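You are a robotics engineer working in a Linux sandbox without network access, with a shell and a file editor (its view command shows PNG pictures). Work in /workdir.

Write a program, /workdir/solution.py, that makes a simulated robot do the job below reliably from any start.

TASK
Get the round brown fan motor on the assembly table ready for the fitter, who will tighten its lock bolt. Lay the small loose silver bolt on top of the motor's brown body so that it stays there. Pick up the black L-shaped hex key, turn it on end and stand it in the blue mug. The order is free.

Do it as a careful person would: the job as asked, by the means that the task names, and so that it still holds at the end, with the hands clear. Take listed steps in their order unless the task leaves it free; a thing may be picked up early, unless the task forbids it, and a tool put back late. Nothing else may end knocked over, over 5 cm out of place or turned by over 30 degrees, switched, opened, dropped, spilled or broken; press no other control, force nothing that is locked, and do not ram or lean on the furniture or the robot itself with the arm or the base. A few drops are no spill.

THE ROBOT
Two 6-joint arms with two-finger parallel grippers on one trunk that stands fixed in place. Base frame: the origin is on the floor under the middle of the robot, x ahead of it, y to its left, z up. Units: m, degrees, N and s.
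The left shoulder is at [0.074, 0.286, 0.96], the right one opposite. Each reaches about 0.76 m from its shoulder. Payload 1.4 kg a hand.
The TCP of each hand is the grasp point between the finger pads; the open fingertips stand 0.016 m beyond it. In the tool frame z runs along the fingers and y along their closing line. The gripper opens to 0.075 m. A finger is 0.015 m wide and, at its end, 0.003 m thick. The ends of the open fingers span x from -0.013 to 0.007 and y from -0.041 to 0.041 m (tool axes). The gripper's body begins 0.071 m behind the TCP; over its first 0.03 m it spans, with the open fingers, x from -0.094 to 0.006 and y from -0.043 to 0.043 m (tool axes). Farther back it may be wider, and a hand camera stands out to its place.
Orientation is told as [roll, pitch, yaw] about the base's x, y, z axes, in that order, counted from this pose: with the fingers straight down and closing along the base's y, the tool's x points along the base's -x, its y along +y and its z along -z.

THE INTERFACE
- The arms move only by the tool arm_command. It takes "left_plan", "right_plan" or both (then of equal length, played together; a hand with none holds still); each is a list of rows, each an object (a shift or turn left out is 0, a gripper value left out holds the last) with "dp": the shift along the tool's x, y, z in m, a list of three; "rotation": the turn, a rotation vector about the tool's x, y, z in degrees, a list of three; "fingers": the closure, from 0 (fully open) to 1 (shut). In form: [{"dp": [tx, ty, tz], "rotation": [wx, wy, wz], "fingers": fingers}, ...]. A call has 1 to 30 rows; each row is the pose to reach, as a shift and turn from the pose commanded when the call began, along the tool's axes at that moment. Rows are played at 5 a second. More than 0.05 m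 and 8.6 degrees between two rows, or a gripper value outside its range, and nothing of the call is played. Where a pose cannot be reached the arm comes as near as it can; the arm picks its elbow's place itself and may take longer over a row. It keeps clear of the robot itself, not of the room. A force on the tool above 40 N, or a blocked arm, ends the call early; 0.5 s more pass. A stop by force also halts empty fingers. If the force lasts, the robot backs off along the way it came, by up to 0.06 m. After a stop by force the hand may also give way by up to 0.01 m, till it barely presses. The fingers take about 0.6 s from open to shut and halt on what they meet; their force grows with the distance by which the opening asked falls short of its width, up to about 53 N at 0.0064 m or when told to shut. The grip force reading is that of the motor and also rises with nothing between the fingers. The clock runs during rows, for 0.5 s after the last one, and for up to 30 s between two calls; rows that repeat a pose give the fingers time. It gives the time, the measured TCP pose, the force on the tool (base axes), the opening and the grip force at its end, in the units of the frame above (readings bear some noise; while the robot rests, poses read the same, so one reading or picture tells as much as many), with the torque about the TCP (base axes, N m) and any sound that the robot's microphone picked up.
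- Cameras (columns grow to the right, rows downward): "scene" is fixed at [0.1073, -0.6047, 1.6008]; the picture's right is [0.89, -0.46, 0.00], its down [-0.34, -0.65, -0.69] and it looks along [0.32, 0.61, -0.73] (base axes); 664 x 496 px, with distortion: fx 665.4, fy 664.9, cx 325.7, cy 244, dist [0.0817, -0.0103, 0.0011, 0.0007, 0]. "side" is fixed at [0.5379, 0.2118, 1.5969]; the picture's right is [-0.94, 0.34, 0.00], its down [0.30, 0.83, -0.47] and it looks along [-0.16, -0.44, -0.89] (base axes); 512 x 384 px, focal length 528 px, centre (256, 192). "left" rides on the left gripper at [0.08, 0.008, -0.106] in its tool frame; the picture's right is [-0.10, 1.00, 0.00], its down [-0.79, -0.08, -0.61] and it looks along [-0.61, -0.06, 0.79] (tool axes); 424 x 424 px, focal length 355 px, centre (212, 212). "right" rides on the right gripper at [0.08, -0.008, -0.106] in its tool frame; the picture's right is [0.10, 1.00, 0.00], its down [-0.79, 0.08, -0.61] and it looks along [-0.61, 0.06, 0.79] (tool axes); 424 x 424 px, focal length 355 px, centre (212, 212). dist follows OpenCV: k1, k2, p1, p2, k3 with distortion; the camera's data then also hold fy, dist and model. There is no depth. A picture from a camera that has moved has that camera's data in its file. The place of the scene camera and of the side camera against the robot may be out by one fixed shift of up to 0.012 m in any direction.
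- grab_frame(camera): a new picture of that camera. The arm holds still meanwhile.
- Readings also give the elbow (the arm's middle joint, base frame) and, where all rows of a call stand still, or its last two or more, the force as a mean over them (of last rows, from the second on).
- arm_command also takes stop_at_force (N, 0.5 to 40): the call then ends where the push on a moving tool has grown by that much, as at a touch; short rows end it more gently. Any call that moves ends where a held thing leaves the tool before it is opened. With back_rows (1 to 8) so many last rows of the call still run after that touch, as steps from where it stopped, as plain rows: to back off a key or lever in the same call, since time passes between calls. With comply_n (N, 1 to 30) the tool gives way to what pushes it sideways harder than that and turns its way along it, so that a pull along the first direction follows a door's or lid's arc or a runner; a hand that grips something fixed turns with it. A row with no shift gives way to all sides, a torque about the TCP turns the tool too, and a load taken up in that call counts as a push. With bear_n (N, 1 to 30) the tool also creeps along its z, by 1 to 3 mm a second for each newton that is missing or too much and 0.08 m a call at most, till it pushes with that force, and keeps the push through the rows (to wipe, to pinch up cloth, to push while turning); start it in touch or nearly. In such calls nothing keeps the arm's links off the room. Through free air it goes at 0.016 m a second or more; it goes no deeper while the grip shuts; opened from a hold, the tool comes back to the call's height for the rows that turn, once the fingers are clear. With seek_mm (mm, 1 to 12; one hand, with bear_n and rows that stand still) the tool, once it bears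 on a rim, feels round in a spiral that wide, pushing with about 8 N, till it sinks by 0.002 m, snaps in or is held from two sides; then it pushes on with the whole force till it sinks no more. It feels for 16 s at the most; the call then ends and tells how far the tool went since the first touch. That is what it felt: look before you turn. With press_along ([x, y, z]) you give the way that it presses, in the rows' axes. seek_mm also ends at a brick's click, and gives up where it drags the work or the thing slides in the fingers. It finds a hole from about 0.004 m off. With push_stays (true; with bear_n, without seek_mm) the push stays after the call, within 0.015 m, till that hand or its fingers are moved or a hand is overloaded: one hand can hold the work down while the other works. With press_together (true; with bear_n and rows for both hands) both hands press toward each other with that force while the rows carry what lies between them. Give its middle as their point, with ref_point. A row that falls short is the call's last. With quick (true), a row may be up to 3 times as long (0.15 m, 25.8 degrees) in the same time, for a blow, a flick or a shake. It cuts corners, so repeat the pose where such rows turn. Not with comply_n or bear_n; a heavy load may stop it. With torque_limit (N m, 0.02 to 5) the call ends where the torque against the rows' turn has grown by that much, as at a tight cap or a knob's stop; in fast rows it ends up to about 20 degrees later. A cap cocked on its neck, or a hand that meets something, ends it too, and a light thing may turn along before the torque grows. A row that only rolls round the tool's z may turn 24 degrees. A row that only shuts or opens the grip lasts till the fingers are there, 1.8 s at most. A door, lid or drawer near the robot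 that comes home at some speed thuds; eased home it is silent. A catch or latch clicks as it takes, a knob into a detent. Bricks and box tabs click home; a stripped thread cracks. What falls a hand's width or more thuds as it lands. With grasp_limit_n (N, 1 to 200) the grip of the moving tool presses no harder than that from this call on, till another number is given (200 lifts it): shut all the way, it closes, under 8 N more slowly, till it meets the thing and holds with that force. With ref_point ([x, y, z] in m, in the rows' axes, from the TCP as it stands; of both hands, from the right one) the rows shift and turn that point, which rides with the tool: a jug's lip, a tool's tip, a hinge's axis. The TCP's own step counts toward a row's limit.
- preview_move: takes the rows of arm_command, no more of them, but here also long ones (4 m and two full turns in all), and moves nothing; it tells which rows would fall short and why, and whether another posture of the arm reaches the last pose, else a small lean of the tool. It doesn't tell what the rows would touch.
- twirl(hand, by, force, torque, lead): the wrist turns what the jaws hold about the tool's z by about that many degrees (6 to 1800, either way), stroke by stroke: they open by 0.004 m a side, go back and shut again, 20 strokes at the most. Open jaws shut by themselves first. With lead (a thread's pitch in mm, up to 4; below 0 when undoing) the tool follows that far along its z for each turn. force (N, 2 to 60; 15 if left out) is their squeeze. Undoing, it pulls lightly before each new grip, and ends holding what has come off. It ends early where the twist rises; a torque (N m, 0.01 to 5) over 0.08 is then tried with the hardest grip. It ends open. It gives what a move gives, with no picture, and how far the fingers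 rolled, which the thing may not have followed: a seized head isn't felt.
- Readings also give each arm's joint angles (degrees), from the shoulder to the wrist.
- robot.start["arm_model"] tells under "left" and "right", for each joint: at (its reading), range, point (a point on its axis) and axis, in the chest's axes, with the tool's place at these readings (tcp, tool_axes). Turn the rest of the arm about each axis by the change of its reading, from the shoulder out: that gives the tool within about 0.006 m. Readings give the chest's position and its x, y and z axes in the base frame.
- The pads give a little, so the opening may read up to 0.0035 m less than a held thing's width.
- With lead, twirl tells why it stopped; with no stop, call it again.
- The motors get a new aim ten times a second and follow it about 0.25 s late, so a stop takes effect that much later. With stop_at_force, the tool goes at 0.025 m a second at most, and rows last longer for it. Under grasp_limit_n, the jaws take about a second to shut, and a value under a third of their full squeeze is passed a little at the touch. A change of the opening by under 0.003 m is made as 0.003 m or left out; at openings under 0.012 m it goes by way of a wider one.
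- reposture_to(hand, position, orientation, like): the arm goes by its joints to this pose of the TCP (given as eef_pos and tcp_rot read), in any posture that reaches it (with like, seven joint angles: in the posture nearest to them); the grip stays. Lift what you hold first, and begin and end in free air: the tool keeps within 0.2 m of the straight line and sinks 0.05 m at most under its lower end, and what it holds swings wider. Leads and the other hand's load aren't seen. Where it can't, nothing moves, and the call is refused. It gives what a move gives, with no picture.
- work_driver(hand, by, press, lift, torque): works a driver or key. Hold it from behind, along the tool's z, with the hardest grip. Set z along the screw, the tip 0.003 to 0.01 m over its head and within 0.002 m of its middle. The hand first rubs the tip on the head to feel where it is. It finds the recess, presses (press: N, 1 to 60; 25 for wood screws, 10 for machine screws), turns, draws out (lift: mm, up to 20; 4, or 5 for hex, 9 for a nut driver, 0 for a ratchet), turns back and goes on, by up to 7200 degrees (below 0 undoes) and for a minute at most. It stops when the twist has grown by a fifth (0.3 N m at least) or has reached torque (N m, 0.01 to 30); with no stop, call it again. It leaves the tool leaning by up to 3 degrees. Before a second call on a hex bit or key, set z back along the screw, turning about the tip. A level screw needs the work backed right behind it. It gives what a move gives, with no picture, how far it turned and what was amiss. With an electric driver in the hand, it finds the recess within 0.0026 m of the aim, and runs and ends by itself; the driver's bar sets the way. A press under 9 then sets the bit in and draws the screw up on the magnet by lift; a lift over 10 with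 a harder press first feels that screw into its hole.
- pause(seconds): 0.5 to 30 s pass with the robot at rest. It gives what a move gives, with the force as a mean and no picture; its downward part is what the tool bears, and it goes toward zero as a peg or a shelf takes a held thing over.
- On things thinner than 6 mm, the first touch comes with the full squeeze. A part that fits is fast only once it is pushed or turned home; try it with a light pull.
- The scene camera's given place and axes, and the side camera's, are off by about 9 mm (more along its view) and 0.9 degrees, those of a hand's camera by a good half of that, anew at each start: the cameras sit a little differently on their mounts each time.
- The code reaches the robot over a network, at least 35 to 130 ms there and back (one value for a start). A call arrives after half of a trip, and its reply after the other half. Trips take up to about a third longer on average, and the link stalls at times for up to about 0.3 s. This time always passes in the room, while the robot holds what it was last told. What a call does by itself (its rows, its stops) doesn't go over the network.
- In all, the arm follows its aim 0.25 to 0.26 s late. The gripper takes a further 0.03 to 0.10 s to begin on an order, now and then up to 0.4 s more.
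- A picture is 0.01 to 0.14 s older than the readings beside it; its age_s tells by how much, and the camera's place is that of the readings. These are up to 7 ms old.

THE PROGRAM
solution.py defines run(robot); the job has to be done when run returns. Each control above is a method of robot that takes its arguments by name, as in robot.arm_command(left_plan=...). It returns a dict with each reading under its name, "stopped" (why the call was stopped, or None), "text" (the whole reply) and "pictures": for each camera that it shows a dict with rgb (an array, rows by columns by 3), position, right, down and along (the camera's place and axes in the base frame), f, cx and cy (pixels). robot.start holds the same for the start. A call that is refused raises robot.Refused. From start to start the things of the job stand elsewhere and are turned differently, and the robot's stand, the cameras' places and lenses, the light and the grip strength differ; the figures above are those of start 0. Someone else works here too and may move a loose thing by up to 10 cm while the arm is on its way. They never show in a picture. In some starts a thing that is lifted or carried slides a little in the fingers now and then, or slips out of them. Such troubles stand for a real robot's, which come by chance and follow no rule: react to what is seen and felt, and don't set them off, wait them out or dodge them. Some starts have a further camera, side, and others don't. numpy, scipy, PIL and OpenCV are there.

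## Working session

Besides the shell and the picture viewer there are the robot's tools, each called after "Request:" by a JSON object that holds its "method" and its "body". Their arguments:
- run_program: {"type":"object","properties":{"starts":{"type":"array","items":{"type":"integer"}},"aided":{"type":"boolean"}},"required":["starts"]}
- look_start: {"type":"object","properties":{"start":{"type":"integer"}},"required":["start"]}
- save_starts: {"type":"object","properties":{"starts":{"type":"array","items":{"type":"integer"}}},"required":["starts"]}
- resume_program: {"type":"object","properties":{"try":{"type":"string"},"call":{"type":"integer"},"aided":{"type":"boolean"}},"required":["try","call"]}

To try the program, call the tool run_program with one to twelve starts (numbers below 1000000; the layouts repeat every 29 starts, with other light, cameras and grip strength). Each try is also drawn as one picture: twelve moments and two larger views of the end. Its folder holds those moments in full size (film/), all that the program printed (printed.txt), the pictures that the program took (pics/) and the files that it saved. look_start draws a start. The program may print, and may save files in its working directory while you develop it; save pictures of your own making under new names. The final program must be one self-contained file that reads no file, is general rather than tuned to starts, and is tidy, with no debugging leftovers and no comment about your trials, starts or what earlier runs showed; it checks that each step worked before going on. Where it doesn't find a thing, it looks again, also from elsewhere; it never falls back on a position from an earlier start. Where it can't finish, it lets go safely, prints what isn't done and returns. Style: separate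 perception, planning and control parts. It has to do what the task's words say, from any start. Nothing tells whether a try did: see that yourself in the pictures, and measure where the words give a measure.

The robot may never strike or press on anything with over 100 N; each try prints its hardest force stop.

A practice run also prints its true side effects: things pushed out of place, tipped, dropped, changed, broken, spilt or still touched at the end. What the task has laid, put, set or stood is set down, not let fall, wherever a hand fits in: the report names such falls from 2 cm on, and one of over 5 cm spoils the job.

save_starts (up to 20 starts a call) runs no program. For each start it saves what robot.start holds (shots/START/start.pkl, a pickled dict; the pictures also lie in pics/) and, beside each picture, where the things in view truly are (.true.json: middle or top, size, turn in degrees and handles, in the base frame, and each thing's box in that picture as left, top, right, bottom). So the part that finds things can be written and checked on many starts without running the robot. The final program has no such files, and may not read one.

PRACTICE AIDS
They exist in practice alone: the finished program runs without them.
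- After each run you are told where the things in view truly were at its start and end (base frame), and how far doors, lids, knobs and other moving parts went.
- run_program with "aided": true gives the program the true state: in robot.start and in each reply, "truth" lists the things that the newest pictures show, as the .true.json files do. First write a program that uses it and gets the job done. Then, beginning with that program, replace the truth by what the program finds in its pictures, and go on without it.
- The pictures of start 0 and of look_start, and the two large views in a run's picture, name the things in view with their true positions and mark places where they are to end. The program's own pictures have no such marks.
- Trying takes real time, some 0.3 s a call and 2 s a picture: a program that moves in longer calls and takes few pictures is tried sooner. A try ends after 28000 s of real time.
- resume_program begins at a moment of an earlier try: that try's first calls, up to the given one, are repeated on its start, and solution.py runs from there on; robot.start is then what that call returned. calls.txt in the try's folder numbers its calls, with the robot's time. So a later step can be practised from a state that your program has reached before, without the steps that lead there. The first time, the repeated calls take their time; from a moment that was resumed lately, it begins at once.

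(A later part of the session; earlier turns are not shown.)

```bash
cd /workdir && cat src/55_tracking.py src/60_job.py
```

```text
@dataclass
class Shot:
    """A picture of a hand's camera with the readings that belong to it."""
    arm: Arm
    rgb: np.ndarray
    reading: Posture
    opening: float

    @property
    def level(self):
        """Whether the camera looks out over the table rather than down on it."""
        return self.reading.axes[2, 2] > -0.85

    def view(self):
        model = self.arm.model
        hidden = hand_mask(model.mount(), self.opening, self.rgb.shape[:2], 5 if len(model.fingertips) == 2 else 18)
        return View(self.rgb, model.camera(self.reading), hidden)


class Bench:
    """What is known about the things on the table, and the looks and moves that keep it up to date."""
    SIDES = {"left": 1, "right": -1}
    # Where each hand surveys the table from: TCP, yaw and lean.
    SURVEY = {"left": [((0.29, 0.24, 1.00), 5, 42), ((0.29, 0.20, 1.01), -10, 12),
                       ((0.31, 0.02, 1.00), 38, 42), ((0.31, 0.02, 1.01), -5, 15)],
              "right": [((0.29, -0.24, 1.01), -40, 22), ((0.29, -0.24, 1.01), 5, 15)]}
    # How each thing is looked at: height of the aim, distance of the camera, picture row and lean.
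    FAR_LOOK = {"motor": (0.04, 0.30, 130, 20), "mug": (0.05, 0.27, 120, 20),
                "key": (0.0, 0.27, 120, 10), "bolt": (0.0, 0.25, 110, 10)}
    NEAR_LOOK = {"motor": (0.05, 0.22, 135, 30), "mug": (0.05, 0.22, 90, 30),
                 "key": (0.0, 0.20, 125, 5), "bolt": (0.0, 0.16, 110, 10)}
    CHECK_LOOK = {"motor": (0.05, 0.24, 130, 10), "mug": (0.06, 0.21, 110, 10)}

    def __init__(self, robot):
        self.robot = robot
        self.arms = {hand: Arm(robot, hand) for hand in self.SIDES}
        self.calibration = Calibration(arm.model for arm in self.arms.values())
        self.fixed_cameras = [name for name in ("scene", "side") if name in robot.start["pictures"]]
        self.things, self.tote, self.bold = {}, np.zeros((0, 3)), False
        self.survey_shots, self.last_shot, self.last_sighting = [], None, None

    # --- moving among the things ---
    def planner(self, arm):
        obstacles = obstacles_of(self.things, self.tote, self.bold)
        planner = Planner(arm.model.kinematics(), arm.model.mount(), obstacles, arm.opening)
        return planner.holding(arm.opening, arm.grip.thing.name, arm.grip.load) if arm.grip else planner

    def travel(self, arm, goal):
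        for waypoint in required(self.planner(arm).route(arm.pose, goal), f"no safe way for the {arm.hand} arm"):
            arm.move(waypoint)

    def travel_if_safe(self, arm, goal):
        """Tells whether there was a safe way."""
        waypoints = goal and self.planner(arm).route(arm.pose, goal)
        for waypoint in waypoints or ():
            arm.move(waypoint)
        return bool(waypoints)

    def park(self, arm):
        outward = 55.0 * self.SIDES[arm.hand]
        place = np.r_[(arm.kinematics.base + 0.27 * level(outward))[:2], TABLE_Z + 0.23]
        if gap(arm.pose.point, place) > 0.05:
            self.travel(arm, Pose(place, outward / 2, 12.0))

    def clear_hands(self, apart_from=None):
        for arm in self.arms.values():
            if arm is not apart_from:
                self.park(arm)

    # --- looking ---
    def shoot(self, arm):
        rgb, reading = arm.picture()
        for side in (-1, 1) if arm.opening > FULL_OPENING - 0.001 else ():
            pixel = find_fingertip(rgb, arm.model.given_mount, side)
            if pixel is not None:
                self.calibration.add_fingertip(arm.model, side, pixel)
        self.last_shot = Shot(arm, rgb, reading, arm.opening)
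        return self.last_shot

    def survey(self):
        """First look at everything, from the fixed cameras and from well above the table."""
        pictures = [self.robot.start["pictures"][name] for name in self.fixed_cameras]
        fixed_views = [View(picture["rgb"], Camera.of(picture)) for picture in pictures]
        self.note_best(fixed_views)
        for arm in sorted(self.arms.values(), key=lambda arm: abs(arm.pose.point[1])):
            self.clear_hands(apart_from=arm)
            for point, yaw, lean in self.SURVEY[arm.hand]:
                if not self.travel_if_safe(arm, Pose(np.array(point), yaw, lean)):
                    continue
                shot = self.shoot(arm)
                self.survey_shots.append(shot)
                for name in ("motor", "mug", "key"):
                    thing = FINDERS[name](shot.view())
                    if thing and thing.score > SURE_SCORE[name]:
                        self.calibration.add_sighting(arm.model, shot.reading, thing)
        self.note_best(fixed_views + [shot.view() for shot in self.survey_shots])
        self.map_furniture()

    def note_best(self, views):
        """Place each thing where the most views agree on it, as a sure and close one shows it."""
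        for name, finder in FINDERS.items():
            seen = [(thing, view.camera.depth(thing.place)) for view in views if (thing := finder(view))]
            votes = [sum(other.score for other, _ in seen if gap(middle_of(other), middle_of(thing)) < 0.06)
                     for thing, _ in seen]
            if max(votes, default=0.0) > SURE_SCORE[name]:
                ranks = [vote + thing.score - distance for vote, (thing, distance) in zip(votes, seen)]
                self.things[name] = seen[int(np.argmax(ranks))][0]

    def map_furniture(self):
        """Place the post and the tote from the survey pictures, with the calibration as it now stands."""
        post = find_post([shot.view() for shot in self.survey_shots if shot.arm.hand == "left" and shot.level])
        if post:
            self.things["post"] = post
        views = [shot.view() for shot in self.survey_shots if shot.arm.hand == "right"]
        self.tote = np.concatenate([np.zeros((0, 3))] + [find_tote(view, find_mug(view)) for view in views])

    def bare_table(self):
        return np.concatenate([np.zeros((0, 3))] + [find_bare_table(shot.view()) for shot in self.survey_shots])

    def notice_moves(self, view, apart_from):
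        """Keep track of the big things wherever a picture happens to show that they were moved."""
        for name in {"motor", "mug"} & self.things.keys() - {apart_from}:
            thing = FINDERS[name](view, self.things[name].place)
            if thing and thing.score > SURE_SCORE[name] and gap(thing.place, self.things[name].place) > 0.035:
                self.things[name] = thing
                self.calibration.forget(name)

    def glance(self, arm, name, near, search):
        """Find a thing near a place in a new picture of the hand's camera."""
        shot = self.shoot(arm)
        view = shot.view()
        self.notice_moves(view, name)
        thing = FINDERS[name](view, near, search)
        if thing is None or thing.score < LEAST_SCORE[name]:
            return None
        self.last_sighting = thing, view.camera, shot
        self.calibration.add_sighting(arm.model, shot.reading, thing)
        self.things = {other.name: self.calibration.placed(other) for other in self.things.values()}
        return self.reread()

    def confirm(self, arm, name):
        """Make sure, from close by, that a thing has not moved, and refine its place."""
        shot = self.shoot(arm)
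        view = shot.view()
        self.notice_moves(view, name)
        thing = required(follow(view, self.things[name]), f"the {name} is no longer where it was")
        self.last_sighting = thing, view.camera, shot
        return self.reread()

    def reread(self):
        """Place the thing last seen anew, with the calibration as it now stands."""
        thing, camera, shot = self.last_sighting
        self.things[thing.name] = seen_anew(thing, camera, shot.arm.model.camera(shot.reading))
        return self.things[thing.name]

    def look_at(self, arm, name, place, look, yaw=None, lean=None):
        height, distance, row, usual_lean = look[name]
        pose = self.planner(arm).look_pose(np.r_[place[:2], TABLE_Z + height], distance, row,
                                           arm.kinematics.facing(place) if yaw is None else yaw,
                                           usual_lean if lean is None else lean)
        return self.glance(arm, name, place, 0.16) if self.travel_if_safe(arm, pose) else None

    def guesses(self, arm, name):
        """Places where a thing may be: the last known, those that the fixed cameras show, then all over the table."""
        if name in self.things:
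            yield middle_of(self.things[name])
        if arm.grip is None:
            self.park(arm)
        seen = []
        for camera in self.fixed_cameras:
            picture = self.robot.grab_frame(camera=camera)["pictures"][camera]
            seen.append(FINDERS[name](View(picture["rgb"], Camera.of(picture))))
        for thing in sorted(filter(None, seen), key=lambda thing: -thing.score):
            yield middle_of(thing)
        places = np.column_stack(combinations([0.37, 0.50, 0.63], np.arange(-0.48, 0.35, 0.16), [TABLE_Z]))
        start = self.things[name].place if name in self.things else arm.kinematics.base
        yield from sorted(places, key=lambda place: gap(place, start))

    def locate(self, arm, name):
        """Find a thing with this arm's camera, wherever it now is."""
        self.clear_hands(apart_from=arm)
        for place in self.guesses(arm, name):
            thing = self.look_at(arm, name, place, self.FAR_LOOK)
            if thing:
                return thing
        self.things.pop(name, None)
        raise Setback(f"the {name} was not found")

    def inspect(self, arm, *names):
        """Look at these things in turn; that also sharpens the arm's calibration, and with it the furniture."""
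        for name in names:
            self.locate(arm, name)
        self.map_furniture()

    def home_in(self, arm, name, plan):
        """Plan on a thing and look at it from near the planned pose, till the look confirms the plan."""
        for again in (False, True, True, True):
            before = self.things[name]
            pose = plan(before)
            thing = self.look_at(arm, name, middle_of(before), self.NEAR_LOOK, pose.yaw, min(max(pose.lean, 0), 35))
            if thing is None:
                self.locate(arm, name)
            elif gap(middle_of(thing), middle_of(before)) < 0.02 and (again or abs(arm.pose.yaw - plan(thing).yaw) < 65):
                return thing
        raise Setback(f"the {name} did not stay in sight")
# ---------------------------------------------------------------------------
# The job
# ---------------------------------------------------------------------------
APPROACH = (0.035, 0.022, 0.013, 0.008)      # heights of the stages by which the hand comes down
ATTEMPTS = 7
NO_WORTH = -9.0


# --- taking and laying -----------------------------------------------------
def pick_up(bench, arm, name, plan):
    """Take a lying thing; plan gives the grip for the thing as last seen."""
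    grip = plan(bench.home_in(arm, name, lambda thing: plan(thing).pose))
    arm.set_opening(grip.opening)
    bench.travel(arm, grip.pose.raised(HOVER))
    arm.lower_to(grip.pose, APPROACH[:1])
    arm.close_on(straddle(bench, arm, adapted(bench, arm, grip, bench.confirm(arm, name))))
    bench.calibration.forget(name)
    arm.move(arm.pose.raised(HOVER), row_shift=0.015)


def straddle(bench, arm, grip):
    """Set the fingertips on the table till a picture shows the thing between them. Gives the grip as it will be."""
    aim = grip.pose
    for tolerance in (0.0025, 0.003, 0.004, 0.005):
        arm.lower_to(aim, APPROACH)
        if not arm.feel_down(aim.point[2] - 0.02) or arm.pose.point[2] > aim.point[2] + 0.012:
            raise Setback(f"the fingers did not find the table at the {grip.thing.name}")
        drift = (arm.pose.point - aim.point) * [1, 1, 0]
        bench.calibration.add_touch(arm.model, arm.reading)
        bench.reread()
        grip = adapted(bench, arm, grip, bench.confirm(arm, grip.thing.name))
        along, across, _ = (arm.pose.point - grip.pose.point) @ turn(UP * grip.pose.yaw)
        if abs(along) < tolerance + grip.leeway and abs(across) < 0.007:
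            centred = arm.pose.point - across * level(grip.pose.yaw + 90.0)
            return replace(grip, pose=Pose(centred, grip.pose.yaw, arm.pose.lean))
        aim = grip.pose.shifted(-0.7 * drift)
        arm.move(aim.raised(HOVER))
    raise Setback(f"the fingers kept missing the {grip.thing.name}")


def adapted(bench, arm, grip, thing):
    """The same grip on the thing as it is now seen, provided that there is still room for it."""
    grip = grip_like(grip, bench.planner(arm), thing)
    if bench.planner(arm).rating_of_grip(grip) < -0.25:
        raise Setback(f"there is no longer room to take the {thing.name} that way")
    return grip


def set_down(arm, pose, heights, tolerance):
    """Lower the held thing until it is borne, which has to be within this much below and above the pose."""
    arm.lower_to(pose, heights)
    borne = arm.feel_down(pose.point[2] - tolerance[0])
    if arm.lost_its_load or not borne or arm.pose.point[2] > pose.point[2] + tolerance[1]:
        raise Setback(f"the {arm.grip.thing.name} did not come to rest at the height expected")


def release(arm, opening, *shifts):
    """Open the fingers so far, draw them away by these shifts, and open them fully."""
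    arm.let_go(opening)
    arm.take_up_slack()
    for shift in shifts:
        arm.move(arm.pose.shifted(shift), row_shift=0.01)
    arm.let_go(FULL_OPENING)


def lay_on_table(bench, arm, pose, spot):
    bench.travel(arm, pose.raised(HOVER))
    set_down(arm, pose, APPROACH, (0.015, 0.03))
    bench.things[spot.name] = spot
    release(arm, arm.grip.opening, 0.07 * UP)


def put_back(bench):
    """Lay down on the table whatever a hand still holds."""
    for arm in bench.arms.values():
        if arm.grip is not None:
            lay_on_table(bench, arm, *plan_put_back(bench.planner(arm), arm.grip, arm.pose, bench.bare_table()))


def give_up(bench):
    """Set down whatever a hand still holds, right below where it is."""
    for arm in bench.arms.values():
        if arm.grip is not None:
            arm.feel_down(TABLE_Z - 0.02, patience=3)
            release(arm, arm.grip.opening, 0.07 * UP)


# --- fetching --------------------------------------------------------------
def nearest_arm(bench, name):
    if name not in bench.things:
        return bench.arms["left" if name in ("key", "mug") else "right"]
    return min(bench.arms.values(), key=lambda arm: gap(arm.kinematics.base, bench.things[name].place))


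def grip_for(bench, arm, chore, wherever=False):
    return plan_grip(bench.planner(arm), bench.things[chore.thing], bench.things[chore.holder], wherever)


def choose_arm(bench, chore, regret):
    """An arm that has seen both things for itself and has a grip within regret of the best there could be."""
    def worth(arm, wherever=False):
        grip = grip_for(bench, arm, chore, wherever)
        return grip.worth if grip else NO_WORTH

    def enough():
        return max(max(worth(arm, wherever=True) for arm in bench.arms.values()) - regret, NO_WORTH + 1)

    for name in (chore.holder, chore.thing):
        if name not in bench.things:
            bench.locate(nearest_arm(bench, name), name)
    if max(map(worth, bench.arms.values())) < enough():
        bench.inspect(nearest_arm(bench, chore.thing), chore.holder, chore.thing)
    for arm in sorted(bench.arms.values(), key=worth, reverse=True):
        if worth(arm) >= enough():
            bench.inspect(arm, chore.holder, chore.thing)
            if worth(arm) >= enough() - 0.2:
                return arm
    return None


def shift(bench, chore):
    """Lay the thing anew, where and how an arm can take it well, if there is a way to."""
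    plan = plan_shift({arm: bench.planner(arm) for arm in bench.arms.values()},
                      bench.things[chore.thing], bench.things[chore.holder], bench.bare_table())
    if plan is not None:
        arm, grip, pose, spot = plan
        bench.locate(arm, chore.thing)
        pick_up(bench, arm, chore.thing, lambda thing: adapted(bench, arm, grip, thing))
        lay_on_table(bench, arm, pose, spot)


def fetch(bench, chore):
    """Pick the thing up with a grip from which it can be delivered, and tell the arm that holds it."""
    complaint = f"no way to take the {chore.thing} to the {chore.holder}"
    for regret in (0.75, 1.2):
        arm = choose_arm(bench, chore, regret)
        if arm is not None:
            break
        shift(bench, chore)
    else:
        bench.bold = True
        arm = required(choose_arm(bench, chore, np.inf), complaint)
    pick_up(bench, arm, chore.thing, lambda thing: required(grip_for(bench, arm, chore), complaint))
    return arm


# --- delivering ------------------------------------------------------------
def seat_pose(bench, arm, holder):
    """The pose in which the held thing rests on or in its holder, planned on a close look."""
    def plan(seen):
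        return required(SEATS[arm.grip.thing.name](bench.planner(arm), seen, arm.grip), f"the {holder} is out of reach")[0]

    return plan(bench.home_in(arm, holder, plan))


def stand_key(bench, arm):
    pose = seat_pose(bench, arm, "mug")
    entry, back = pose.shifted(-0.008 * level(pose.yaw)), -pose.axes[:, 2]
    bench.travel(arm, entry.raised(KEY_ENTRY_HEIGHT + 0.015))
    arm.lower_to(entry, (KEY_ENTRY_HEIGHT, KEY_ENTRY_HEIGHT - 0.01))
    if arm.feel_down(entry.point[2] + 0.055, patience=3):
        raise Setback("the key met something at the mug's mouth")
    arm.lower_to(entry, (0.03,))
    set_down(arm, pose, (0.02, 0.011), (0.012, 0.02))
    long_leg = arm.pose.point + turned(arm.pose.axes, arm.grip.load[[0, 5], :3])
    if not behind_mug_wall(bench.shoot(arm).view(), long_leg):
        raise Setback("the key is not inside the mug")
    del bench.things["key"]
    release(arm, KEY_RELEASE, 0.004 * UP + 0.022 * back, 0.045 * UP + 0.02 * back)


def lay_bolt(bench, arm):
    pose = seat_pose(bench, arm, "motor")
    planned_on = bench.things["motor"].place
    bench.travel(arm, pose.raised(HOVER))
    arm.lower_to(pose, APPROACH[:1])
    pose = pose.shifted((bench.confirm(arm, "motor").place - planned_on) * [1, 1, 0])
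    set_down(arm, pose, APPROACH[1:], (0.010, 0.012))
    del bench.things["bolt"]
    release(arm, BOLT_RELEASE, 0.07 * UP - 0.015 * level(pose.yaw))


# --- the whole -------------------------------------------------------------
@dataclass
class Chore:
    wording: str
    thing: str
    holder: str
    deliver: Callable
    evidence: Callable


CHORES = (Chore("stand the hex key in the mug", "key", "mug", stand_key, key_in_mug),
          Chore("lay the bolt on the motor", "bolt", "motor", lay_bolt, bolt_on_motor))


def is_done(bench, arm, chore):
    """Look at the motor or the mug, from other sides if need be, and judge the result."""
    holder = bench.things.get(chore.holder) or bench.locate(arm, chore.holder)
    for swing in (0.0, 40.0, -40.0):
        holder = (bench.look_at(arm, holder.name, holder.place, bench.CHECK_LOOK, arm.kinematics.facing(holder.place) + swing)
                  or bench.locate(arm, holder.name))
        if chore.evidence(bench.last_shot.view(), holder) > 0.55:
            bench.things.pop(chore.thing, None)
            return True
    return False


def recover(bench):
    """After a setback: note what was lost and where, lift the hands and open those that hold nothing."""
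    for arm in bench.arms.values():
        if arm.lost_its_load:
            lost, arm.grip = arm.grip.thing, None
            bench.things[lost.name] = replace(lost, place=lost.place + (arm.pose.point - middle_of(lost)) * [1, 1, 0])
        lift = UP * bench.planner(arm).headroom(arm.pose, 0.2 if arm.grip else 0.12)
        with noting_setbacks():
            if arm.grip is not None:
                arm.move(arm.pose.shifted(lift), row_shift=0.015)
            elif arm.opening < FULL_OPENING - 0.005:
                release(arm, min(arm.opening + 0.015, FULL_OPENING), lift)


def carry_out(bench, chore):
    """Fetch, deliver and check, going on from wherever a setback leaves things. Tells whether it is done."""
    carrier, tries, bench.bold = None, 0, False
    for _ in range(ATTEMPTS):
        recover(bench)
        with noting_setbacks():
            if carrier is not None and carrier.grip is None and is_done(bench, carrier, chore):
                return True
            if carrier is None or carrier.grip is None or tries == 2:
                carrier, tries = None, 0
                put_back(bench)
                carrier = fetch(bench, chore)
            tries += 1
            chore.deliver(bench, carrier)
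            if is_done(bench, carrier, chore):
                return True
            raise Setback(f"the {chore.thing} is not seen where it was put")
    return False


def persist(bench, step):
    """Do a step that has no check of its own, again after a setback."""
    for _ in range(3):
        recover(bench)
        with noting_setbacks():
            return step(bench)


def run(robot):
    bench = Bench(robot)
    persist(bench, Bench.survey)
    undone = CHORES
    for _ in range(2):
        undone = [chore for chore in undone if not carry_out(bench, chore)]
    for step in (put_back, give_up, Bench.clear_hands):
        persist(bench, step)
    for chore in undone:
        print(f"Not done: {chore.wording}")
```

```bash
cd /workdir && sed -n 60,385p src/20_perception.py
```

```text
        grey = (top - bottom < 0.3 * top) & (top > 55) & (top < 245) & (self.free > 0)
        if grey.sum() > 500:
            tint = np.median(colour[grey] / colour[grey].mean(1, keepdims=True), axis=0)
            colour /= tint
        self.colour = colour
        self.light = colour.max(2)
        smooth = cv2.GaussianBlur(colour, (0, 0), 0.8)
        red, green, blue = smooth.transpose(2, 0, 1)
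        self.redness = (red - green) / (red + green + 10)
        self.blueness = (blue - np.maximum(red, green)) / (blue + red + 10)
        self.tinted = (smooth.max(2) - smooth.min(2)) / (smooth.max(2) + 10)

    def turned_about(self, point, rotation):
        """The same picture with its camera swung round a point."""
        other = copy(self)
        other.camera = self.camera.placed(point + rotation @ (self.camera.position - point), rotation @ self.camera.axes)
        return other

    def at_pixels(self, image, pixels):
        flat = pixels.reshape(-1, 2)
        values = ndimage.map_coordinates(image, [flat[:, 1], flat[:, 0]], order=1, mode="constant")
        return values.reshape(pixels.shape[:-1])

    def at(self, image, points):
        return self.at_pixels(image, self.camera.project(points))

    def pixel_size(self, point):
        return float(self.camera.depth(point) / self.camera.focal[0])


class PlanView:
    """A view resampled on a level grid; the first index runs along heading, the second to its left."""

    def __init__(self, view, origin, extent, step, heading=0.0):
        self.step = step
        self.first, self.second = (np.arange(low, high + step / 2, step) for low, high in extent)
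        self.points = (origin + self.first[:, None, None] * level(heading)
                       + self.second[None, :, None] * level(heading + 90.0))
        self.pixels = np.clip(view.camera.project(self.points), -1e4, 1e4).astype(np.float32)
        self.free = self.of(view.free, cv2.BORDER_CONSTANT) > 0.99

    def of(self, image, border=cv2.BORDER_REPLICATE):
        return cv2.remap(image, self.pixels[..., 0], self.pixels[..., 1], cv2.INTER_LINEAR, borderMode=border)

    def cells(self, length):
        """The odd number of cells nearest to a length."""
        return 2 * int(length / self.step / 2) + 1

    def disc(self, diameter):
        return cv2.getStructuringElement(cv2.MORPH_ELLIPSE, (self.cells(diameter),) * 2)

    def lookup(self, image, cells):
        index = np.rint(cells).astype(int)
        return image[np.clip(index[..., 0], 0, image.shape[0] - 1), np.clip(index[..., 1], 0, image.shape[1] - 1)]


def search_area(view, height, step, near, radius):
    """Plan view of the whole work area, or of the surroundings of a place."""
    if near is None:
        return PlanView(view, UP * (TABLE_Z + height), WORK_AREA, step)
    return PlanView(view, np.array([near[0], near[1], TABLE_Z + height]), [(-radius, radius)] * 2, step)


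def in_work_area(points):
    low, high = np.transpose(WORK_AREA)
    return ((points[..., :2] >= low) & (points[..., :2] <= high)).all(-1)


def table_like(view, plan):
    """Cells that are as pale and colourless as the bare table."""
    light, plain = plan.of(view.light), (plan.of(view.tinted) < 0.13) & plan.free
    if plain.sum() < 50:
        return plain
    usual = np.percentile(light[plain], 65)
    return plain & (light > 0.55 * usual) & (light < 1.6 * usual)


def pattern(along, across, angles, step):
    """Cell offsets of a set of points, for each of the angles."""
    along, across = np.broadcast_arrays(np.asarray(along, float), np.asarray(across, float))
    return (along.ravel()[:, None] * level(angles)[:, None, :2]
            + across.ravel()[:, None] * level(angles + 90.0)[:, None, :2]) / step


# --- fingers ---------------------------------------------------------------
def finger_outline(opening, side):
    """Outline of one finger as the hand camera sees it, in the tool frame."""
    outline = np.array([[-0.085, 0.0, -0.060], [-0.051, 0.0, -0.046], [-0.037, 0.0, -0.036],
                        [-0.017, 0.0, 0.0], [-0.004, 0.0, 0.0143], [0.006, 0.0004, 0.016],
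                        [0.006, 0.003, 0.016], [0.0055, 0.0082, -0.010], [0.0055, 0.020, -0.038],
                        [0.0055, 0.030, -0.062], [-0.040, 0.060, -0.090]])
    return (outline + [0.0, opening / 2, 0.0]) * [1, side, 1]


def fingertip(side):
    return np.array([TIP_X[1], side * (FULL_OPENING / 2 + TIP_HALF_THICKNESS), TIP_Z])


def hand_mask(mount, opening, shape, margin):
    """Pixels hidden by the fingers and the gripper's body; mount is the camera in the tool frame."""
    mask = np.zeros(shape, np.uint8)
    for side in (-1, 1):
        cv2.fillPoly(mask, [np.rint(mount.project(finger_outline(opening, side))).astype(np.int32)], 1)
    body = np.array([[-0.002, -0.2, -0.058], [-0.002, 0.2, -0.058], [0.0, 0.2, -0.11], [0.0, -0.2, -0.11]])
    cv2.fillPoly(mask, [np.rint(mount.project(body)).astype(np.int32)], 1)
    return cv2.dilate(mask, cv2.getStructuringElement(cv2.MORPH_ELLIPSE, (2 * margin + 1,) * 2)) > 0


def find_fingertip(rgb, mount, side):
    """Pixel of the tip of a fully open finger, or None where it does not stand out."""
    light = np.log(cv2.GaussianBlur(rgb.max(2).astype(np.float32), (0, 0), 0.6) + 10)
    size, apex, reach, fine = 45, np.array([22, 10]), 42, 8
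    expected = mount.project(fingertip(side))
    corners = mount.project(finger_outline(FULL_OPENING, side)) - expected + apex
    shape = np.zeros((size * fine, size * fine), np.float32)
    cv2.fillPoly(shape, [np.rint((corners + 0.5) * fine - 0.5).astype(np.int32)], 1.0)
    shape = cv2.resize(shape, (size, size), interpolation=cv2.INTER_AREA)
    left, top = np.maximum(np.rint(expected).astype(int) - apex - reach, 0)
    match = cv2.matchTemplate(light[top:top + size + 2 * reach, left:left + size + 2 * reach], 1.0 - shape,
                              cv2.TM_CCOEFF_NORMED)
    _, best, _, (u, v) = cv2.minMaxLoc(match[1:-1, 1:-1])
    if best < 0.91:
        return None
    nudge = [(line[0] - line[2]) / (2 * (line[0] - 2 * line[1] + line[2]) - 1e-9)
             for line in (match[v + 1, u:u + 3], match[v:v + 3, u + 1])]
    return np.array([left + u + 1, top + v + 1]) + apex + nudge


# --- motor and mug ---------------------------------------------------------
def outline_of(camera, points, count):
    """Evenly spread points on the outline of a convex body, with outward normals in the picture."""
    pixels = camera.project(points)
    hull = cv2.convexHull(pixels.astype(np.float32), returnPoints=False)[:, 0]
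    hull = np.r_[hull, hull[0]]
    sides = np.diff(pixels[hull], axis=0)
    lengths = np.linalg.norm(sides, axis=1) + 1e-9
    run = np.r_[0.0, np.cumsum(lengths)]
    stations = (np.arange(count) + 0.5) * run[-1] / count
    index = np.searchsorted(run, stations) - 1
    share = ((stations - run[index]) / lengths[index])[:, None]
    normals = sides[index, ::-1] * [1, -1] / lengths[index, None]
    return points[hull[index]] * (1 - share) + points[hull[index + 1]] * share, normals


def silhouette(view, points):
    """Pixels that a convex body with these corners covers."""
    mask = np.zeros(view.free.shape, np.float32)
    return cv2.fillConvexPoly(mask, cv2.convexHull(np.rint(view.camera.project(points)).astype(np.int32)), 1.0)


def motor_body(place, inset=0.0):
    return place + np.concatenate([ring(radius - inset, height - inset / 2) for radius, height in MOTOR_PROFILE])


def motor_shaft(place, margin=0.0):
    return place + np.r_[ring(SHAFT_RADIUS + margin, MOTOR_HEIGHT), ring(SHAFT_RADIUS + margin, SHAFT_HEIGHT)]


@dataclass
class Contour:
    """Points of a thing where an image falls outwards (order 1) or has a dark line (order 2)."""
    points: np.ndarray
    normals: np.ndarray
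    image: np.ndarray
    least: float
    order: int = 1

    def search(self, view, reach):
        """Offset of the best match along each normal, whether it is a clear one, and whether the point is in sight."""
        offsets = np.arange(-reach - 2.5, reach + 2.51, 0.5)
        track = view.camera.project(self.points)[:, None] + self.normals[:, None] * offsets[None, :, None]
        free = ndimage.minimum_filter1d(view.at_pixels(view.free, track), 11, axis=1) > 0.99
        match = (ndimage.gaussian_filter1d(view.at_pixels(self.image, track), 2.0, axis=1, order=self.order)
                 * (-5.0) ** self.order * free)
        peak = 5 + np.argmax((match * (1 - 0.4 * (offsets / (reach + 2.5)) ** 2))[:, 5:-5], axis=1)
        before, at, after = (match[np.arange(len(match)), peak + k] for k in (-1, 0, 1))
        nudge = np.clip((before - after) / np.minimum(2 * (before - 2 * at + after), -1e-9), -0.5, 0.5)
        return offsets[peak] + 0.5 * nudge, (at > self.least) & (before > 0) & (after > 0), free[:, len(offsets) // 2]


def motor_contours(view, place):
    """The brown body against the table, and the bare shaft against the body."""
    excess = view.colour[..., 0] - view.colour[..., 1]
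    paint = excess / max(np.percentile(view.at(excess, place + ring(0.05, 0.055, 24)), 70), 8.0)
    points, normals = outline_of(view.camera, motor_shaft(place), 30)
    shown = (view.at(silhouette(view, motor_body(place, 0.004)), points) > 0.99) & (points[:, 2] > place[2] + MOTOR_HEIGHT + 0.008)
    return [Contour(*outline_of(view.camera, motor_body(place), 90), paint, 0.2),
            Contour(points[shown], normals[shown], -paint, 0.15)]


def mug_contours(view, place):
    """The blue wall against the table, and the black bead of the rim."""
    body = np.concatenate([ring(radius, height) for radius, height in MUG_PROFILE]) + place
    points, normals = outline_of(view.camera, body, 70)
    low = points[:, 2] < place[2] + MUG_PROFILE[-1][1] - 0.004
    wall = Contour(points[low], normals[low], (view.colour[..., 2] - view.colour[..., 0]) / 60.0, 0.12)
    points, normals = outline_of(view.camera, place + ring(RIM_RADIUS, RIM_HEIGHT), 60)
    sight = view.camera.position - points
    shown = (sight[:, 2] > 0.01) | (((points - place) * sight)[:, :2].sum(1) > 0)
    return [wall, Contour(points[shown], normals[shown], np.log(view.light + 15), 0.3, 2)]


def fit_round_thing(view, name, place):
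    """Shift and tilt the motor or the mug till its contours match the picture; its score is the share of them that do."""
    contours_of, middle = (motor_contours, UP * 0.035) if name == "motor" else (mug_contours, UP * 0.045)
    pixel, tilt = view.pixel_size(place + middle), np.zeros(2)
    for reach, tilt_spread in ((0.016, 0.3), (0.010, 1.0), (0.006, 4.0), (0.004, 4.0), (0.003, 4.0), (0.003, 4.0)):
        if view.camera.depth(place + middle) < 0.06:
            return None
        reach, prior = max(reach / pixel, 2.5), np.diag(1 / np.array([0.05, 0.05, 0.008, tilt_spread, tilt_spread]) ** 2)
        found = [(contour.points, contour.normals, *contour.search(view, reach)) for contour in contours_of(view, place)]
        points, normals, offsets, strong, seen = map(np.concatenate, zip(*found))
        if strong.sum() < 12:
            return None
        pixels = view.camera.project(points)
        motions = [*np.eye(3), *(np.cross(np.radians(axis), points - place - middle) for axis in np.eye(3)[:2])]
        slope = np.column_stack([((view.camera.project(points + 1e-4 * motion) - pixels) * normals).sum(1) / 1e-4
                                 for motion in motions])
        step, tolerance = np.zeros(5), max(reach / 4, 0.7)
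        for _ in range(6):
            weight = strong / (1 + ((offsets - slope @ step) / tolerance) ** 2) / 4
            doubt = np.linalg.inv(slope.T @ (slope * weight[:, None]) + prior)
            step = doubt @ (slope.T @ (weight * offsets) - prior @ np.r_[0.0, 0.0, place[2] - TABLE_Z, tilt])
        place, tilt = place + step[:3], tilt + step[3:]
        view = view.turned_about(place + middle, turn(-np.r_[step[3:], 0.0]))
    matched = strong & (np.abs(offsets - slope @ step) < max(1.2, 0.0015 / pixel))
    if abs(place[2] - TABLE_Z) > 0.04:
        return None
    return Thing(name, place, score=float(matched.sum() / (0.6 * seen.sum() + 0.4 * len(seen))),
                 marks=[(middle, view.camera.project(place + middle))],
                 distance=float(np.linalg.norm(place + middle - view.camera.position)),
                 upright=(UP @ view.camera.axes, float(np.sqrt(np.trace(doubt[3:, 3:])))))


def find_round_thing(view, name, painted, radius, near, search):
    """The motor or the mug: a patch of its paint of the right size, then the fit of its outline."""
    plan = search_area(view, 0.04, 0.004, near, search + 0.1)
    paint = ((plan.of(painted.astype(np.float32)) > 0.5) & plan.free).astype(np.float32)
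    inner, apart, outer = (cv2.filter2D(paint, -1, plan.disc(2 * radius + margin).astype(np.float32),
                                        borderType=cv2.BORDER_CONSTANT) for margin in (0.0, 0.10, 0.18))
    cover = (inner - (outer - apart)) / plan.disc(2 * radius).sum()
    starts = [] if near is None else [np.r_[near[:2], TABLE_Z]]
    for _ in range(2):
        cell = np.unravel_index(np.argmax(cover), cover.shape)
        if cover[cell] > 0.06:
            cv2.circle(cover, (int(cell[1]), int(cell[0])), plan.cells(1.5 * radius), 0.0, -1)
            spot = np.r_[plan.points[cell][:2], TABLE_Z]
            starts += [spot + step * level(bearing(spot - view.camera.position)) for step in (0.0, 0.02, -0.02)]
    fits = [fit_round_thing(view, name, start) for start in starts]
    return max(filter(None, fits), key=lambda thing: thing.score, default=None)


def find_motor(view, near=None, search=0.15):
    return find_round_thing(view, "motor", view.redness > 0.09, MOTOR_RADIUS, near, search)


def find_mug(view, near=None, search=0.15):
    return find_round_thing(view, "mug", view.blueness > 0.15, MUG_RADIUS, near, search)


# --- hex key ---------------------------------------------------------------
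def find_key(view, near=None, search=0.2):
    """The key lying on the table: a thin dark L with pale table on both sides."""
    plan = search_area(view, KEY_RADIUS, 0.0015, near, search)
    light = plan.of(view.light)
    behind = cv2.morphologyEx(light, cv2.MORPH_CLOSE, plan.disc(0.017))
    dark = np.clip((1 - light / (behind + 5) - 0.2) / 0.3, 0, 1) * plan.free
    wide = np.where(plan.free, cv2.dilate(dark, np.ones((3, 3))), 0.3)
    table = np.where(plan.free, table_like(view, plan) * (1 - dark), 0.4)
    anchors = np.argwhere((dark > 0.5) & (cv2.blur(table, (plan.cells(0.025),) * 2) > 0.3))
    if len(anchors) == 0:
        return None
    anchors = anchors[::1 + len(anchors) // 4000]
    angles, lead = np.arange(0.0, 360.0, 2.0), 0.010
    long_leg = np.linspace(0.0, KEY_LONG - lead - 0.006, 9)
    straight = plan.lookup(wide, anchors[:, None, None] + pattern(long_leg, 0, angles, plan.step)).mean(2)
    anchor, angle = np.unravel_index(np.argsort(-straight, axis=None)[:3000], straight.shape)

    def mean_of(image, along, across):
        return plan.lookup(image, anchors[anchor, None] + pattern(along, across, angles[angle], plan.step)).mean(1)

    stem = (straight[anchor, angle] * mean_of(table, long_leg[:, None], [-0.009, 0.009])
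            - 0.5 * mean_of(dark, KEY_LONG - lead + np.array([0.010, 0.016]), 0)
            - 0.5 * mean_of(dark, -lead - np.array([0.008, 0.014]), 0))
    short_leg = np.linspace(0.010, KEY_SHORT - 0.004, 4)
    scores = np.array([0.6 * stem + 0.4 * mean_of(wide, -lead, side * short_leg)
                       * (0.5 + 0.5 * mean_of(table, [[-lead - 0.009], [-lead + 0.009]], side * short_leg))
                       for side in (-1, 1)])
    side, best = np.unravel_index(np.argmax(scores), scores.shape)
    if scores[side, best] < 0.62:
        return None
    heading = angles[angle[best]]
    corner = plan.points[tuple(anchors[anchor[best]])] - lead * level(heading)
    key = Thing("key", corner, heading, 2 * int(side) - 1, float(scores[side, best]))
    return follow_key(view, key) or replace(key, marks=[(np.zeros(3), view.camera.project(corner))])


def trace_leg(view, corner, heading, length):
    """Centre line of a leg of the key as a point and a heading, and its end if that is in sight; or None."""
    sight = corner - view.camera.position
    half_width = KEY_RADIUS * min(np.hypot(1.0, sight @ level(heading + 90.0) / sight[2]), 3.0)     # seen at a slant
    plan = PlanView(view, corner, [(-0.022, length + 0.022), (-0.0063 - half_width, 0.0063 + half_width)], 0.0004, heading)
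    light = plan.of(view.light)
    flank = np.minimum(light[:, :4].mean(1), light[:, -4:].mean(1))
    dark = np.clip((0.75 - light / (flank[:, None] + 1)) / 0.25, 0, 1)
    width = dark.sum(1) * plan.step
    clear = plan.free.all(1) & (flank > 0.6 * np.percentile(flank, 80))
    solid = clear & (width > 0.003) & (width < 0.0056 + 2 * half_width)
    within, beyond = (plan.first > 0.009) & (plan.first < length - 0.006), np.abs(plan.first - length / 2) > length / 2 + 0.011
    used, amiss = solid & within, (solid & beyond) | (clear & within & (width < 0.0005))
    if used.sum() < 12 or amiss.sum() * plan.step > 0.008:
        return None
    middle = (dark @ plan.second) / (dark.sum(1) + 1e-9)
    for _ in range(3):
        slant, offset = np.polyfit(plan.first[used], middle[used], 1)
        misses = np.abs(middle - slant * plan.first - offset)
        used &= misses < max(0.0004, 2.5 * np.median(misses[used]))
    point, heading = corner + offset * level(heading + 90.0), heading + np.degrees(np.arctan(slant))
    last = np.flatnonzero(used | (solid & (misses < 0.002))).max()
    if last + 12 >= len(width) or not clear[last - 5:last + 12].all() or width[last + 6:last + 12].max() > 0.001:
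        return point, heading, None
    reach = plan.first[last - 5] + plan.step * (np.minimum(width[last - 5:last + 12] / np.median(width[used]), 1).sum() - 0.5)
    sight = point + reach * level(heading) - view.camera.position
    reach -= 0.6 * KEY_RADIUS * abs(sight @ level(heading) / sight[2])
    return point, heading, point + reach * level(heading)
```

```bash
cd /workdir && cat src/50_control.py src/30_calibration.py; cat src/dev_tail.py; cat tr.sh
```

```text
# ---------------------------------------------------------------------------
# Control
# ---------------------------------------------------------------------------
class Setback(Exception):
    """A step did not work out; the job may try it again."""


@contextmanager
def noting_setbacks():
    try:
        yield
    except Setback as setback:
        print(f"Setback: {setback}")


def required(result, complaint):
    if result is None:
        raise Setback(complaint)
    return result


class Arm:
    """One arm with its gripper and camera, commanded in true poses."""
    ROW_SHIFT, ROW_TURN, ROWS_PER_CALL = 0.035, 7.0, 22

    def __init__(self, robot, hand):
        self.robot, self.hand = robot, hand
        self.kinematics = Kinematics(robot.start, hand)
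        self.grip = None
        self.take(robot.start)
        camera, read = Camera.of(robot.start["pictures"][hand]), self.reading
        self.model = ArmModel(self.kinematics,
                              camera.placed(read.axes.T @ (camera.position - read.point), read.axes.T @ camera.axes))

    def take(self, reply):
        """Note the readings of a reply."""
        def value(name):
            return np.array(reply[f"{self.hand}_{name}"], float)

        self.opening, self.force = float(value("gripper_width")), value("force")
        axes = Rotation.from_euler("xyz", value("tcp_rot"), degrees=True).as_matrix() @ FINGERS_DOWN
        self.reading = self.kinematics.posture(value("eef_pos"), axes)
        self.stopped = reply["stopped"]

    @property
    def pose(self):
        point, axes = self.model.tool(self.reading)
        yaw = bearing(axes[:, 1]) - 90.0
        lean = float(np.degrees(np.arctan2(axes[:, 2] @ level(yaw), -axes[2, 2])))
        return Pose(point, self.kinematics.unwound(yaw, point), lean)

    def send(self, rows, **options):
        try:
            self.take(self.robot.arm_command(**{f"{self.hand}_plan": rows}, **options))
        except self.robot.Refused as refusal:
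            raise Setback(f"the {self.hand} arm refused a move: {refusal}") from refusal

    def row(self, pose):
        point, axes = self.model.as_read(pose)
        return {"dp": (self.reading.axes.T @ (point - self.reading.point)).tolist(),
                "rotation": turn_of(self.reading.axes.T @ axes).tolist()}

    def move(self, goal, row_shift=ROW_SHIFT):
        """Go to a pose on a straight line, and make up for what the joints' friction swallows of a rise."""
        rising = goal.point[2] > self.pose.point[2] + 0.02
        self.play(Pose.along([self.pose, goal], row_shift, self.ROW_TURN))
        if rising and self.pose.point[2] < goal.point[2] - 0.015:
            self.play(Pose.along([self.pose, goal], row_shift, self.ROW_TURN))
        if np.linalg.norm(self.pose.point - goal.point) > 0.05:
            raise Setback(f"the {self.hand} arm fell short")

    def play(self, poses):
        count = len(poses.yaw)
        for chunk in np.array_split(np.arange(count), 1 + (count - 1) // self.ROWS_PER_CALL):
            self.send(within_row_limits([self.row(poses[index]) for index in chunk]))
            if self.stopped:
                raise Setback(f"the {self.hand} arm was stopped: {self.stopped}")
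        if self.lost_its_load:
            raise Setback(f"the {self.hand} hand is empty")

    @property
    def lost_its_load(self):
        return self.grip is not None and self.opening < self.grip.least_width

    def lower_to(self, pose, heights):
        """Come down on a pose in stages, each of which also corrects the sideways error of the last.

        The joints' friction swallows a centimetre or two when a move reverses, so no stage rises.
        """
        for height in heights:
            self.move(pose.raised(min(height, self.pose.point[2] - pose.point[2])), row_shift=0.012)

    def feel_down(self, floor, patience=1):
        """Creep down until the hand has stalled for so many calls. Tells whether the TCP is then above the floor."""
        stalls = 0
        while self.pose.point[2] > floor and stalls < patience:
            before = self.reading.point[2]
            self.send([{}] * 5, bear_n=2, press_along=(-UP @ self.reading.axes).tolist())
            stalls = stalls + 1 if self.reading.point[2] > before - 0.002 else 0
        return stalls == patience

    def take_up_slack(self):
        """Pull upward in small steps till the hand begins to rise, so that it does not sink in the next move."""
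        height = self.reading.point[2]
        for _ in range(6):
            if self.reading.point[2] < height + 0.002:
                self.send([{"dp": (0.008 * UP @ self.reading.axes).tolist()}])

    def set_opening(self, opening):
        self.send([{"fingers": 1.0 - opening / FULL_OPENING}] * 2)

    def close_on(self, grip):
        self.set_opening(0.0)
        if not grip.least_width < self.opening < grip.greatest_width:
            raise Setback(f"the {self.hand} hand closed to {self.opening:.4f} m")
        self.grip = grip

    def let_go(self, opening):
        self.grip = None
        self.set_opening(opening)

    def picture(self):
        """A new picture of the hand's camera, with the reading that belongs to it."""
        picture = self.robot.grab_frame(camera=self.hand)["pictures"][self.hand]
        camera, mount = Camera.of(picture), self.model.given_mount
        axes = camera.axes @ mount.axes.T
        return picture["rgb"], self.kinematics.posture(camera.position - axes @ mount.position, axes)


def within_row_limits(rows):
    """The rows, with further ones put in wherever a step is longer than the robot takes."""
    result, last = [], np.zeros(6)
    for row in rows:
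        now = np.r_[row["dp"], row["rotation"]]
        count = int(max(np.linalg.norm((now - last)[:3]) / 0.048, np.linalg.norm((now - last)[3:]) / 8.4)) + 1
        for values in np.linspace(last, now, count + 1)[1:]:
            result.append({"dp": values[:3].tolist(), "rotation": values[3:].tolist()})
        last = now
    return result
# ---------------------------------------------------------------------------
# Calibration
# ---------------------------------------------------------------------------
class ArmModel:
    """Turns one arm's postures as read into true poses, given the errors of its joints, base and camera mount.

    The joints may be out by some degrees each, but all errors together shift the TCP little in the
    usual working pose. Methods take the errors found so far, or an array of other sets of errors.
    """
    JOINTS, MOUNT_TURN, MOUNT_SHIFT, BASE_SHIFT = slice(0, 6), slice(6, 9), slice(9, 12), slice(12, 15)
    SPREAD = np.r_[0.8, 1.5, 2.5, 4.0, 1.6, 2.4, np.repeat([0.5, 0.005, 0.02], 3)]
    USUAL_SHIFT = 0.003

    def __init__(self, kinematics, mount):
        self.given_kinematics, self.given_mount = kinematics, mount
        self.usual = kinematics.posture(np.r_[kinematics.base[:2] + [0.4, 0.0], TABLE_Z + 0.02], tool_axes(0.0, 10.0))
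        self.errors = np.zeros(len(self.SPREAD))
        self.fingertips, self.touches = {}, []

    def kinematics(self):
        return self.given_kinematics.offset(self.errors[self.JOINTS], self.errors[self.BASE_SHIFT])

    def mount(self, errors=None):
        errors = self.errors if errors is None else errors
        return self.given_mount.placed(self.given_mount.position + errors[..., self.MOUNT_SHIFT],
                                       turn(errors[..., self.MOUNT_TURN]) @ self.given_mount.axes)

    def tool(self, reading, errors=None):
        """True TCP and tool axes at a reading."""
        errors = self.errors if errors is None else errors
        point, axes = reading.with_joints_turned(errors[..., self.JOINTS])
        return point + errors[..., self.BASE_SHIFT], axes

    def as_read(self, pose):
        """TCP and tool axes that the motors read when the tool is truly at a pose."""
        posture = self.given_kinematics.posture(pose.point - self.errors[self.BASE_SHIFT], pose.axes)
        return posture.with_joints_turned(-self.errors[self.JOINTS])

    def camera(self, reading, errors=None):
        point, axes = self.tool(reading, errors)
        mount = self.mount(errors)
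        return mount.placed(point + turned(axes, mount.position), axes @ mount.axes)

    def residuals(self, errors):
        yield errors / self.SPREAD
        yield (self.tool(self.usual, errors)[0] - self.usual.point) / self.USUAL_SHIFT
        for side, pixels in self.fingertips.items():
            yield (self.mount(errors).project(fingertip(side)) - np.median(pixels, axis=0)) / 0.7
        for reading in self.touches:
            point, axes = self.tool(reading, errors)
            yield (point[:, 2:] + (axes[:, 2] @ FINGER_ENDS.T).min(1, keepdims=True) - TABLE_Z) / 0.0012


class Calibration:
    """Fits the errors of both arms to all that is known so far.

    That is where the fingertips show in the pictures, where the fingers have
    touched the table, that the motor and the mug stand upright, and that a resting
    thing is in one place from all viewpoints.
    """
    MISFIT_OF_MOVED_THING = 30.0

    def __init__(self, models):
        self.models = list(models)
        self.sightings, self.rests, self.last_rest = [], np.zeros((0, 3)), {}
        self.misfit = 0.0

    def add_fingertip(self, model, side, pixel):
        model.fingertips.setdefault(side, []).append(pixel)
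        self.fit()

    def add_touch(self, model, reading):
        model.touches.append(reading)
        self.fit()

    def add_sighting(self, model, reading, thing):
        """Take in a sighting; one that does not fit the earlier ones means that the thing has moved."""
        values, misfit = self.values, self.misfit
        if thing.name in self.last_rest:
            self.sightings.append((model, reading, thing, self.last_rest[thing.name]))
            self.fit()
            if self.misfit < misfit + self.MISFIT_OF_MOVED_THING:
                return
            self.sightings.pop()
            self.values = values
        self.last_rest[thing.name] = len(self.rests)
        self.rests = np.r_[self.rests, [np.r_[thing.place[:2], thing.heading or 0.0]]]
        self.sightings.append((model, reading, thing, self.last_rest[thing.name]))
        self.fit()

    def forget(self, name):
        self.last_rest.pop(name, None)

    def placed(self, thing):
        """The thing at the place that fits all its sightings."""
        if thing.name not in self.last_rest:
            return thing
        return replace(thing, place=np.r_[self.rests[self.last_rest[thing.name], :2], thing.place[2]])

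    @property
    def values(self):
        return np.concatenate([*(model.errors for model in self.models), self.rests.ravel()])

    @values.setter
    def values(self, values):
        errors, self.rests = self.split(values)
        for model in self.models:
            model.errors = errors[model]

    def split(self, values):
        *errors, rests = np.split(values, len(ArmModel.SPREAD) * (1 + np.arange(len(self.models))), axis=-1)
        return dict(zip(self.models, errors)), rests.reshape(*values.shape[:-1], -1, 3)

    def residuals(self, values):
        """A row of residuals for each row of values."""
        errors, rests = self.split(values)
        parts = [((rests - self.rests) / [1.0, 1.0, 100.0]).reshape(len(values), -1)]
        for model in self.models:
            parts += model.residuals(errors[model])
        for model, reading, thing, rest in self.sightings:
            camera = model.camera(reading, errors[model])
            place = rests[:, rest] * [1, 1, 0] + UP * (TABLE_Z + REST_HEIGHT[thing.name])
            marks = [place + turned(turn(rests[:, rest] * UP), own) for own, _ in thing.marks]
            parts += [(camera.project(mark) - pixel) / 2.0 for mark, (_, pixel) in zip(marks, thing.marks)]
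            if thing.distance:
                parts.append((np.linalg.norm(marks[0] - camera.position, axis=1, keepdims=True) / thing.distance - 1) / 0.015)
            if thing.upright:
                direction, doubt = thing.upright
                parts.append(np.degrees(camera.axes @ direction)[:, :2] / np.hypot(0.6, 0.5 * doubt))
        return np.concatenate(parts, axis=1)

    def fit(self):
        scale = np.r_[np.tile(ArmModel.SPREAD, len(self.models)), np.tile([0.01, 0.01, 5.0], len(self.rests))]

        def slopes(values):
            rows = self.residuals(np.r_[[values], values + np.diag(1e-4 * scale)])
            return (rows[1:] - rows[0]).T / (1e-4 * scale)

        result = least_squares(lambda values: self.residuals(values[None])[0], self.values, slopes,
                               x_scale=scale, loss="huber", f_scale=2.5, ftol=1e-4, max_nfev=25)
        self.values, self.misfit = result.x, 2 * result.cost
import sys, time, pickle; sys.path.insert(0,'/workdir')
import dev
_run=run; _T={}; _R=[None]; _shots=[]
def _true(T):
    for t in T or []:
        if 'centre' not in t: continue
        n=t['name']; c=np.array(t['centre']); y=t['yaw']
        if n=='fan motor': _T['motor']=(c*[1,1,0]+UP*.78,None,t)
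        if n=='enamel mug': _T['mug']=((c-0.016*level(y))*[1,1,0]+UP*.78,y,t)
        if n=='hex key': _T['key']=(c+.0447*level(y)-.0152*level(y+90),y+180,t)
        if n=='mounting bolt': _T['bolt']=(c,y,t)
_f=open('trace.txt','w')
def _p(*a): print(len(_R[0].log)-1,*a,file=_f,flush=True)
def _ps(p): return f'({p.point[0]:.3f} {p.point[1]:.3f} {p.point[2]:.3f} y{p.yaw:.0f} l{p.lean:.0f})'
def _ts(t):
    if t is None: return 'None'
    s=f'{t.place.round(3)} h{t.heading or 0:.0f} s{t.score:.2f}'
    if t.name in _T: s+=f' err{((t.place-_T[t.name][0])*1e3).round(0)}'
    return s
def _wrap(o,n,f):
    g=getattr(o,n) if not isinstance(o,dict) else o[n]
    def w(*a,**k):
        r=g(*a,**k); _true(_R[0].log[-1][2].get('truth')); f(r,*a,**k); return r
    if isinstance(o,dict): o[n]=w
    else: setattr(o,n,w)
def _gl(r,b,arm,name,near,search):
    _p('glance',arm.hand,name,_ts(r),_ps(arm.pose),f'mis{b.calibration.misfit:.0f} n{len(b.calibration.rests)} t{len(arm.model.fingertips)}')
    _keep(b.last_shot,name,r,near)
def _keep(s,name,r,near=None):
    c=s.arm.model; cam=c.camera(s.reading); m=c.mount()
    _shots.append(dict(i=len(_R[0].log)-1,name=name,rgb=s.rgb,cam=(cam.position,cam.axes,cam.focal,cam.centre),mount=(m.position,m.axes,m.focal,m.centre),opening=s.opening,near=near,found=r and (r.place,r.heading,r.score),hand=s.arm.hand,read=(s.reading.point,s.reading.axes),truth={k:v[:2] for k,v in _T.items()}))
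_wrap(Bench,'glance',_gl)
_cf=Bench.confirm
def _cf2(b,arm,name):
    t=b.things[name]; r=None
    try: r=_cf(b,arm,name); return r
    finally:
        _true(_R[0].log[-1][2].get('truth'))
        _p('confirm',name,_ts(r),'shift',r and ((r.place-t.place)*1e3).round(1)); _keep(b.last_shot,name,r,(t.place,t.heading,t.side)); _shots[-1]['confirm']=1
Bench.confirm=_cf2
def _sv(r,b):
    _p('survey',*[f'\n     {n} {_ts(t)}' for n,t in b.things.items()],'tote',len(b.tote),b.tote[:,1].max() if len(b.tote) else '')
    for s in b.survey_shots: _keep(s,'survey',None)
_wrap(Bench,'survey',_sv)
_wrap(Bench,'map_furniture',lambda r,b:_p('post',_ts(b.things.get('post'))))
_wrap(Arm,'move',lambda r,arm,g,**k:np.linalg.norm(arm.pose.point-g.point)>.022 and _p('MISS',arm.hand,_ps(g),_ps(arm.pose)))
_last=[None]
_wrap(Arm,'lower_to',lambda r,arm,p,h:(_last.__setitem__(0,p),_p('lower',_ps(p),'miss',((arm.pose.point-p.point)*1e3).round(1))))
def _fd(r,arm,floor,**k):
    _p('feel',r,'miss',((arm.pose.point-_last[0].point)*1e3).round(1),'F',arm.force,'w',arm.opening)
    if EXTRA and arm.grip and r: rgb,rd=arm.picture(); _keep(Shot(arm,rgb,rd,arm.opening),'feel',None); _true(_R[0].log[-1][2].get('truth')); _p('   held',_tr(arm.grip.thing.name))
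_wrap(Arm,'feel_down',_fd)
def _co(r,arm,g):
    _p('closed',arm.hand,g.thing.name,arm.opening,'rev',int(np.linalg.norm(g.load[0,:3])<.04),'worth',round(g.worth,2),_ps(g.pose))
_wrap(Arm,'close_on',_co)
def _tr(n): t=_T.get(n); return '' if t is None else [t[2].get(k) for k in('centre','yaw','tilt','foot_top_z')]
for _c in CHORES: _wrap(_c,'evidence',lambda r,v,t,_n=_c.evidence.__name__:(_p(_n,round(r,2),_tr(_n[:_n.index('_')])),_shots[-1].update(name=_n,evidence=r)))
_wrap(globals(),'lay_on_table',lambda r,b,a,p,s:_p('laid on table',s.name,_ps(p)))
def _init(s,*a): Exception.__init__(s,*a); _p('SETBACK',*a)
Setback.__init__=_init
_wrap(globals(),'straddle',lambda r,b,a,g:_p('along',round(float((a.pose.point-grip_like(g,b.planner(a),b.things[g.thing.name]).pose.point)@level(r.pose.yaw))*1e3,1),g.thing.name))
def _bw(r,view,ends):
    bar=np.linspace(*ends,60); bar=bar[bar[:,2]<TABLE_Z+MUG_HEIGHT-.012]; st=bar+np.array([-.01,0,.01])[:,None,None]*view.camera.axes[:,0]
    f=view.at(view.free,st); _p('wall',r,f.sum(1).round(),((view.at(view.colour[...,2]-view.colour[...,0],st)>20)*f).sum(1).round(),_tr('key'))
_wrap(globals(),'behind_mug_wall',_bw)
EXTRA=False
def run(robot):
    _R[0]=dev.Rec(robot); _true(robot.start.get('truth')); t0=time.process_time()
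    try: _run(_R[0])
    finally:
        _p('cpu',round(time.process_time()-t0)); pickle.dump(_shots,open('shots.pkl','wb'))
        for n,k,o in _R[0].log[1:]:
            if k.get('camera') in('left','right'): o['pictures']={}
        _R[0].save()
#!/bin/bash
# tr.sh runprefix [regex]: compact traces
for d in runs/$1_start*; do echo "== ${d#runs/}"; grep -E "${2:-SETBACK|None|MISS|shifted|held|key_in|bolt_on|cpu|closed|confirm}" $d/trace.txt | cut -c1-150 | sed 's/  */ /g'; done
```

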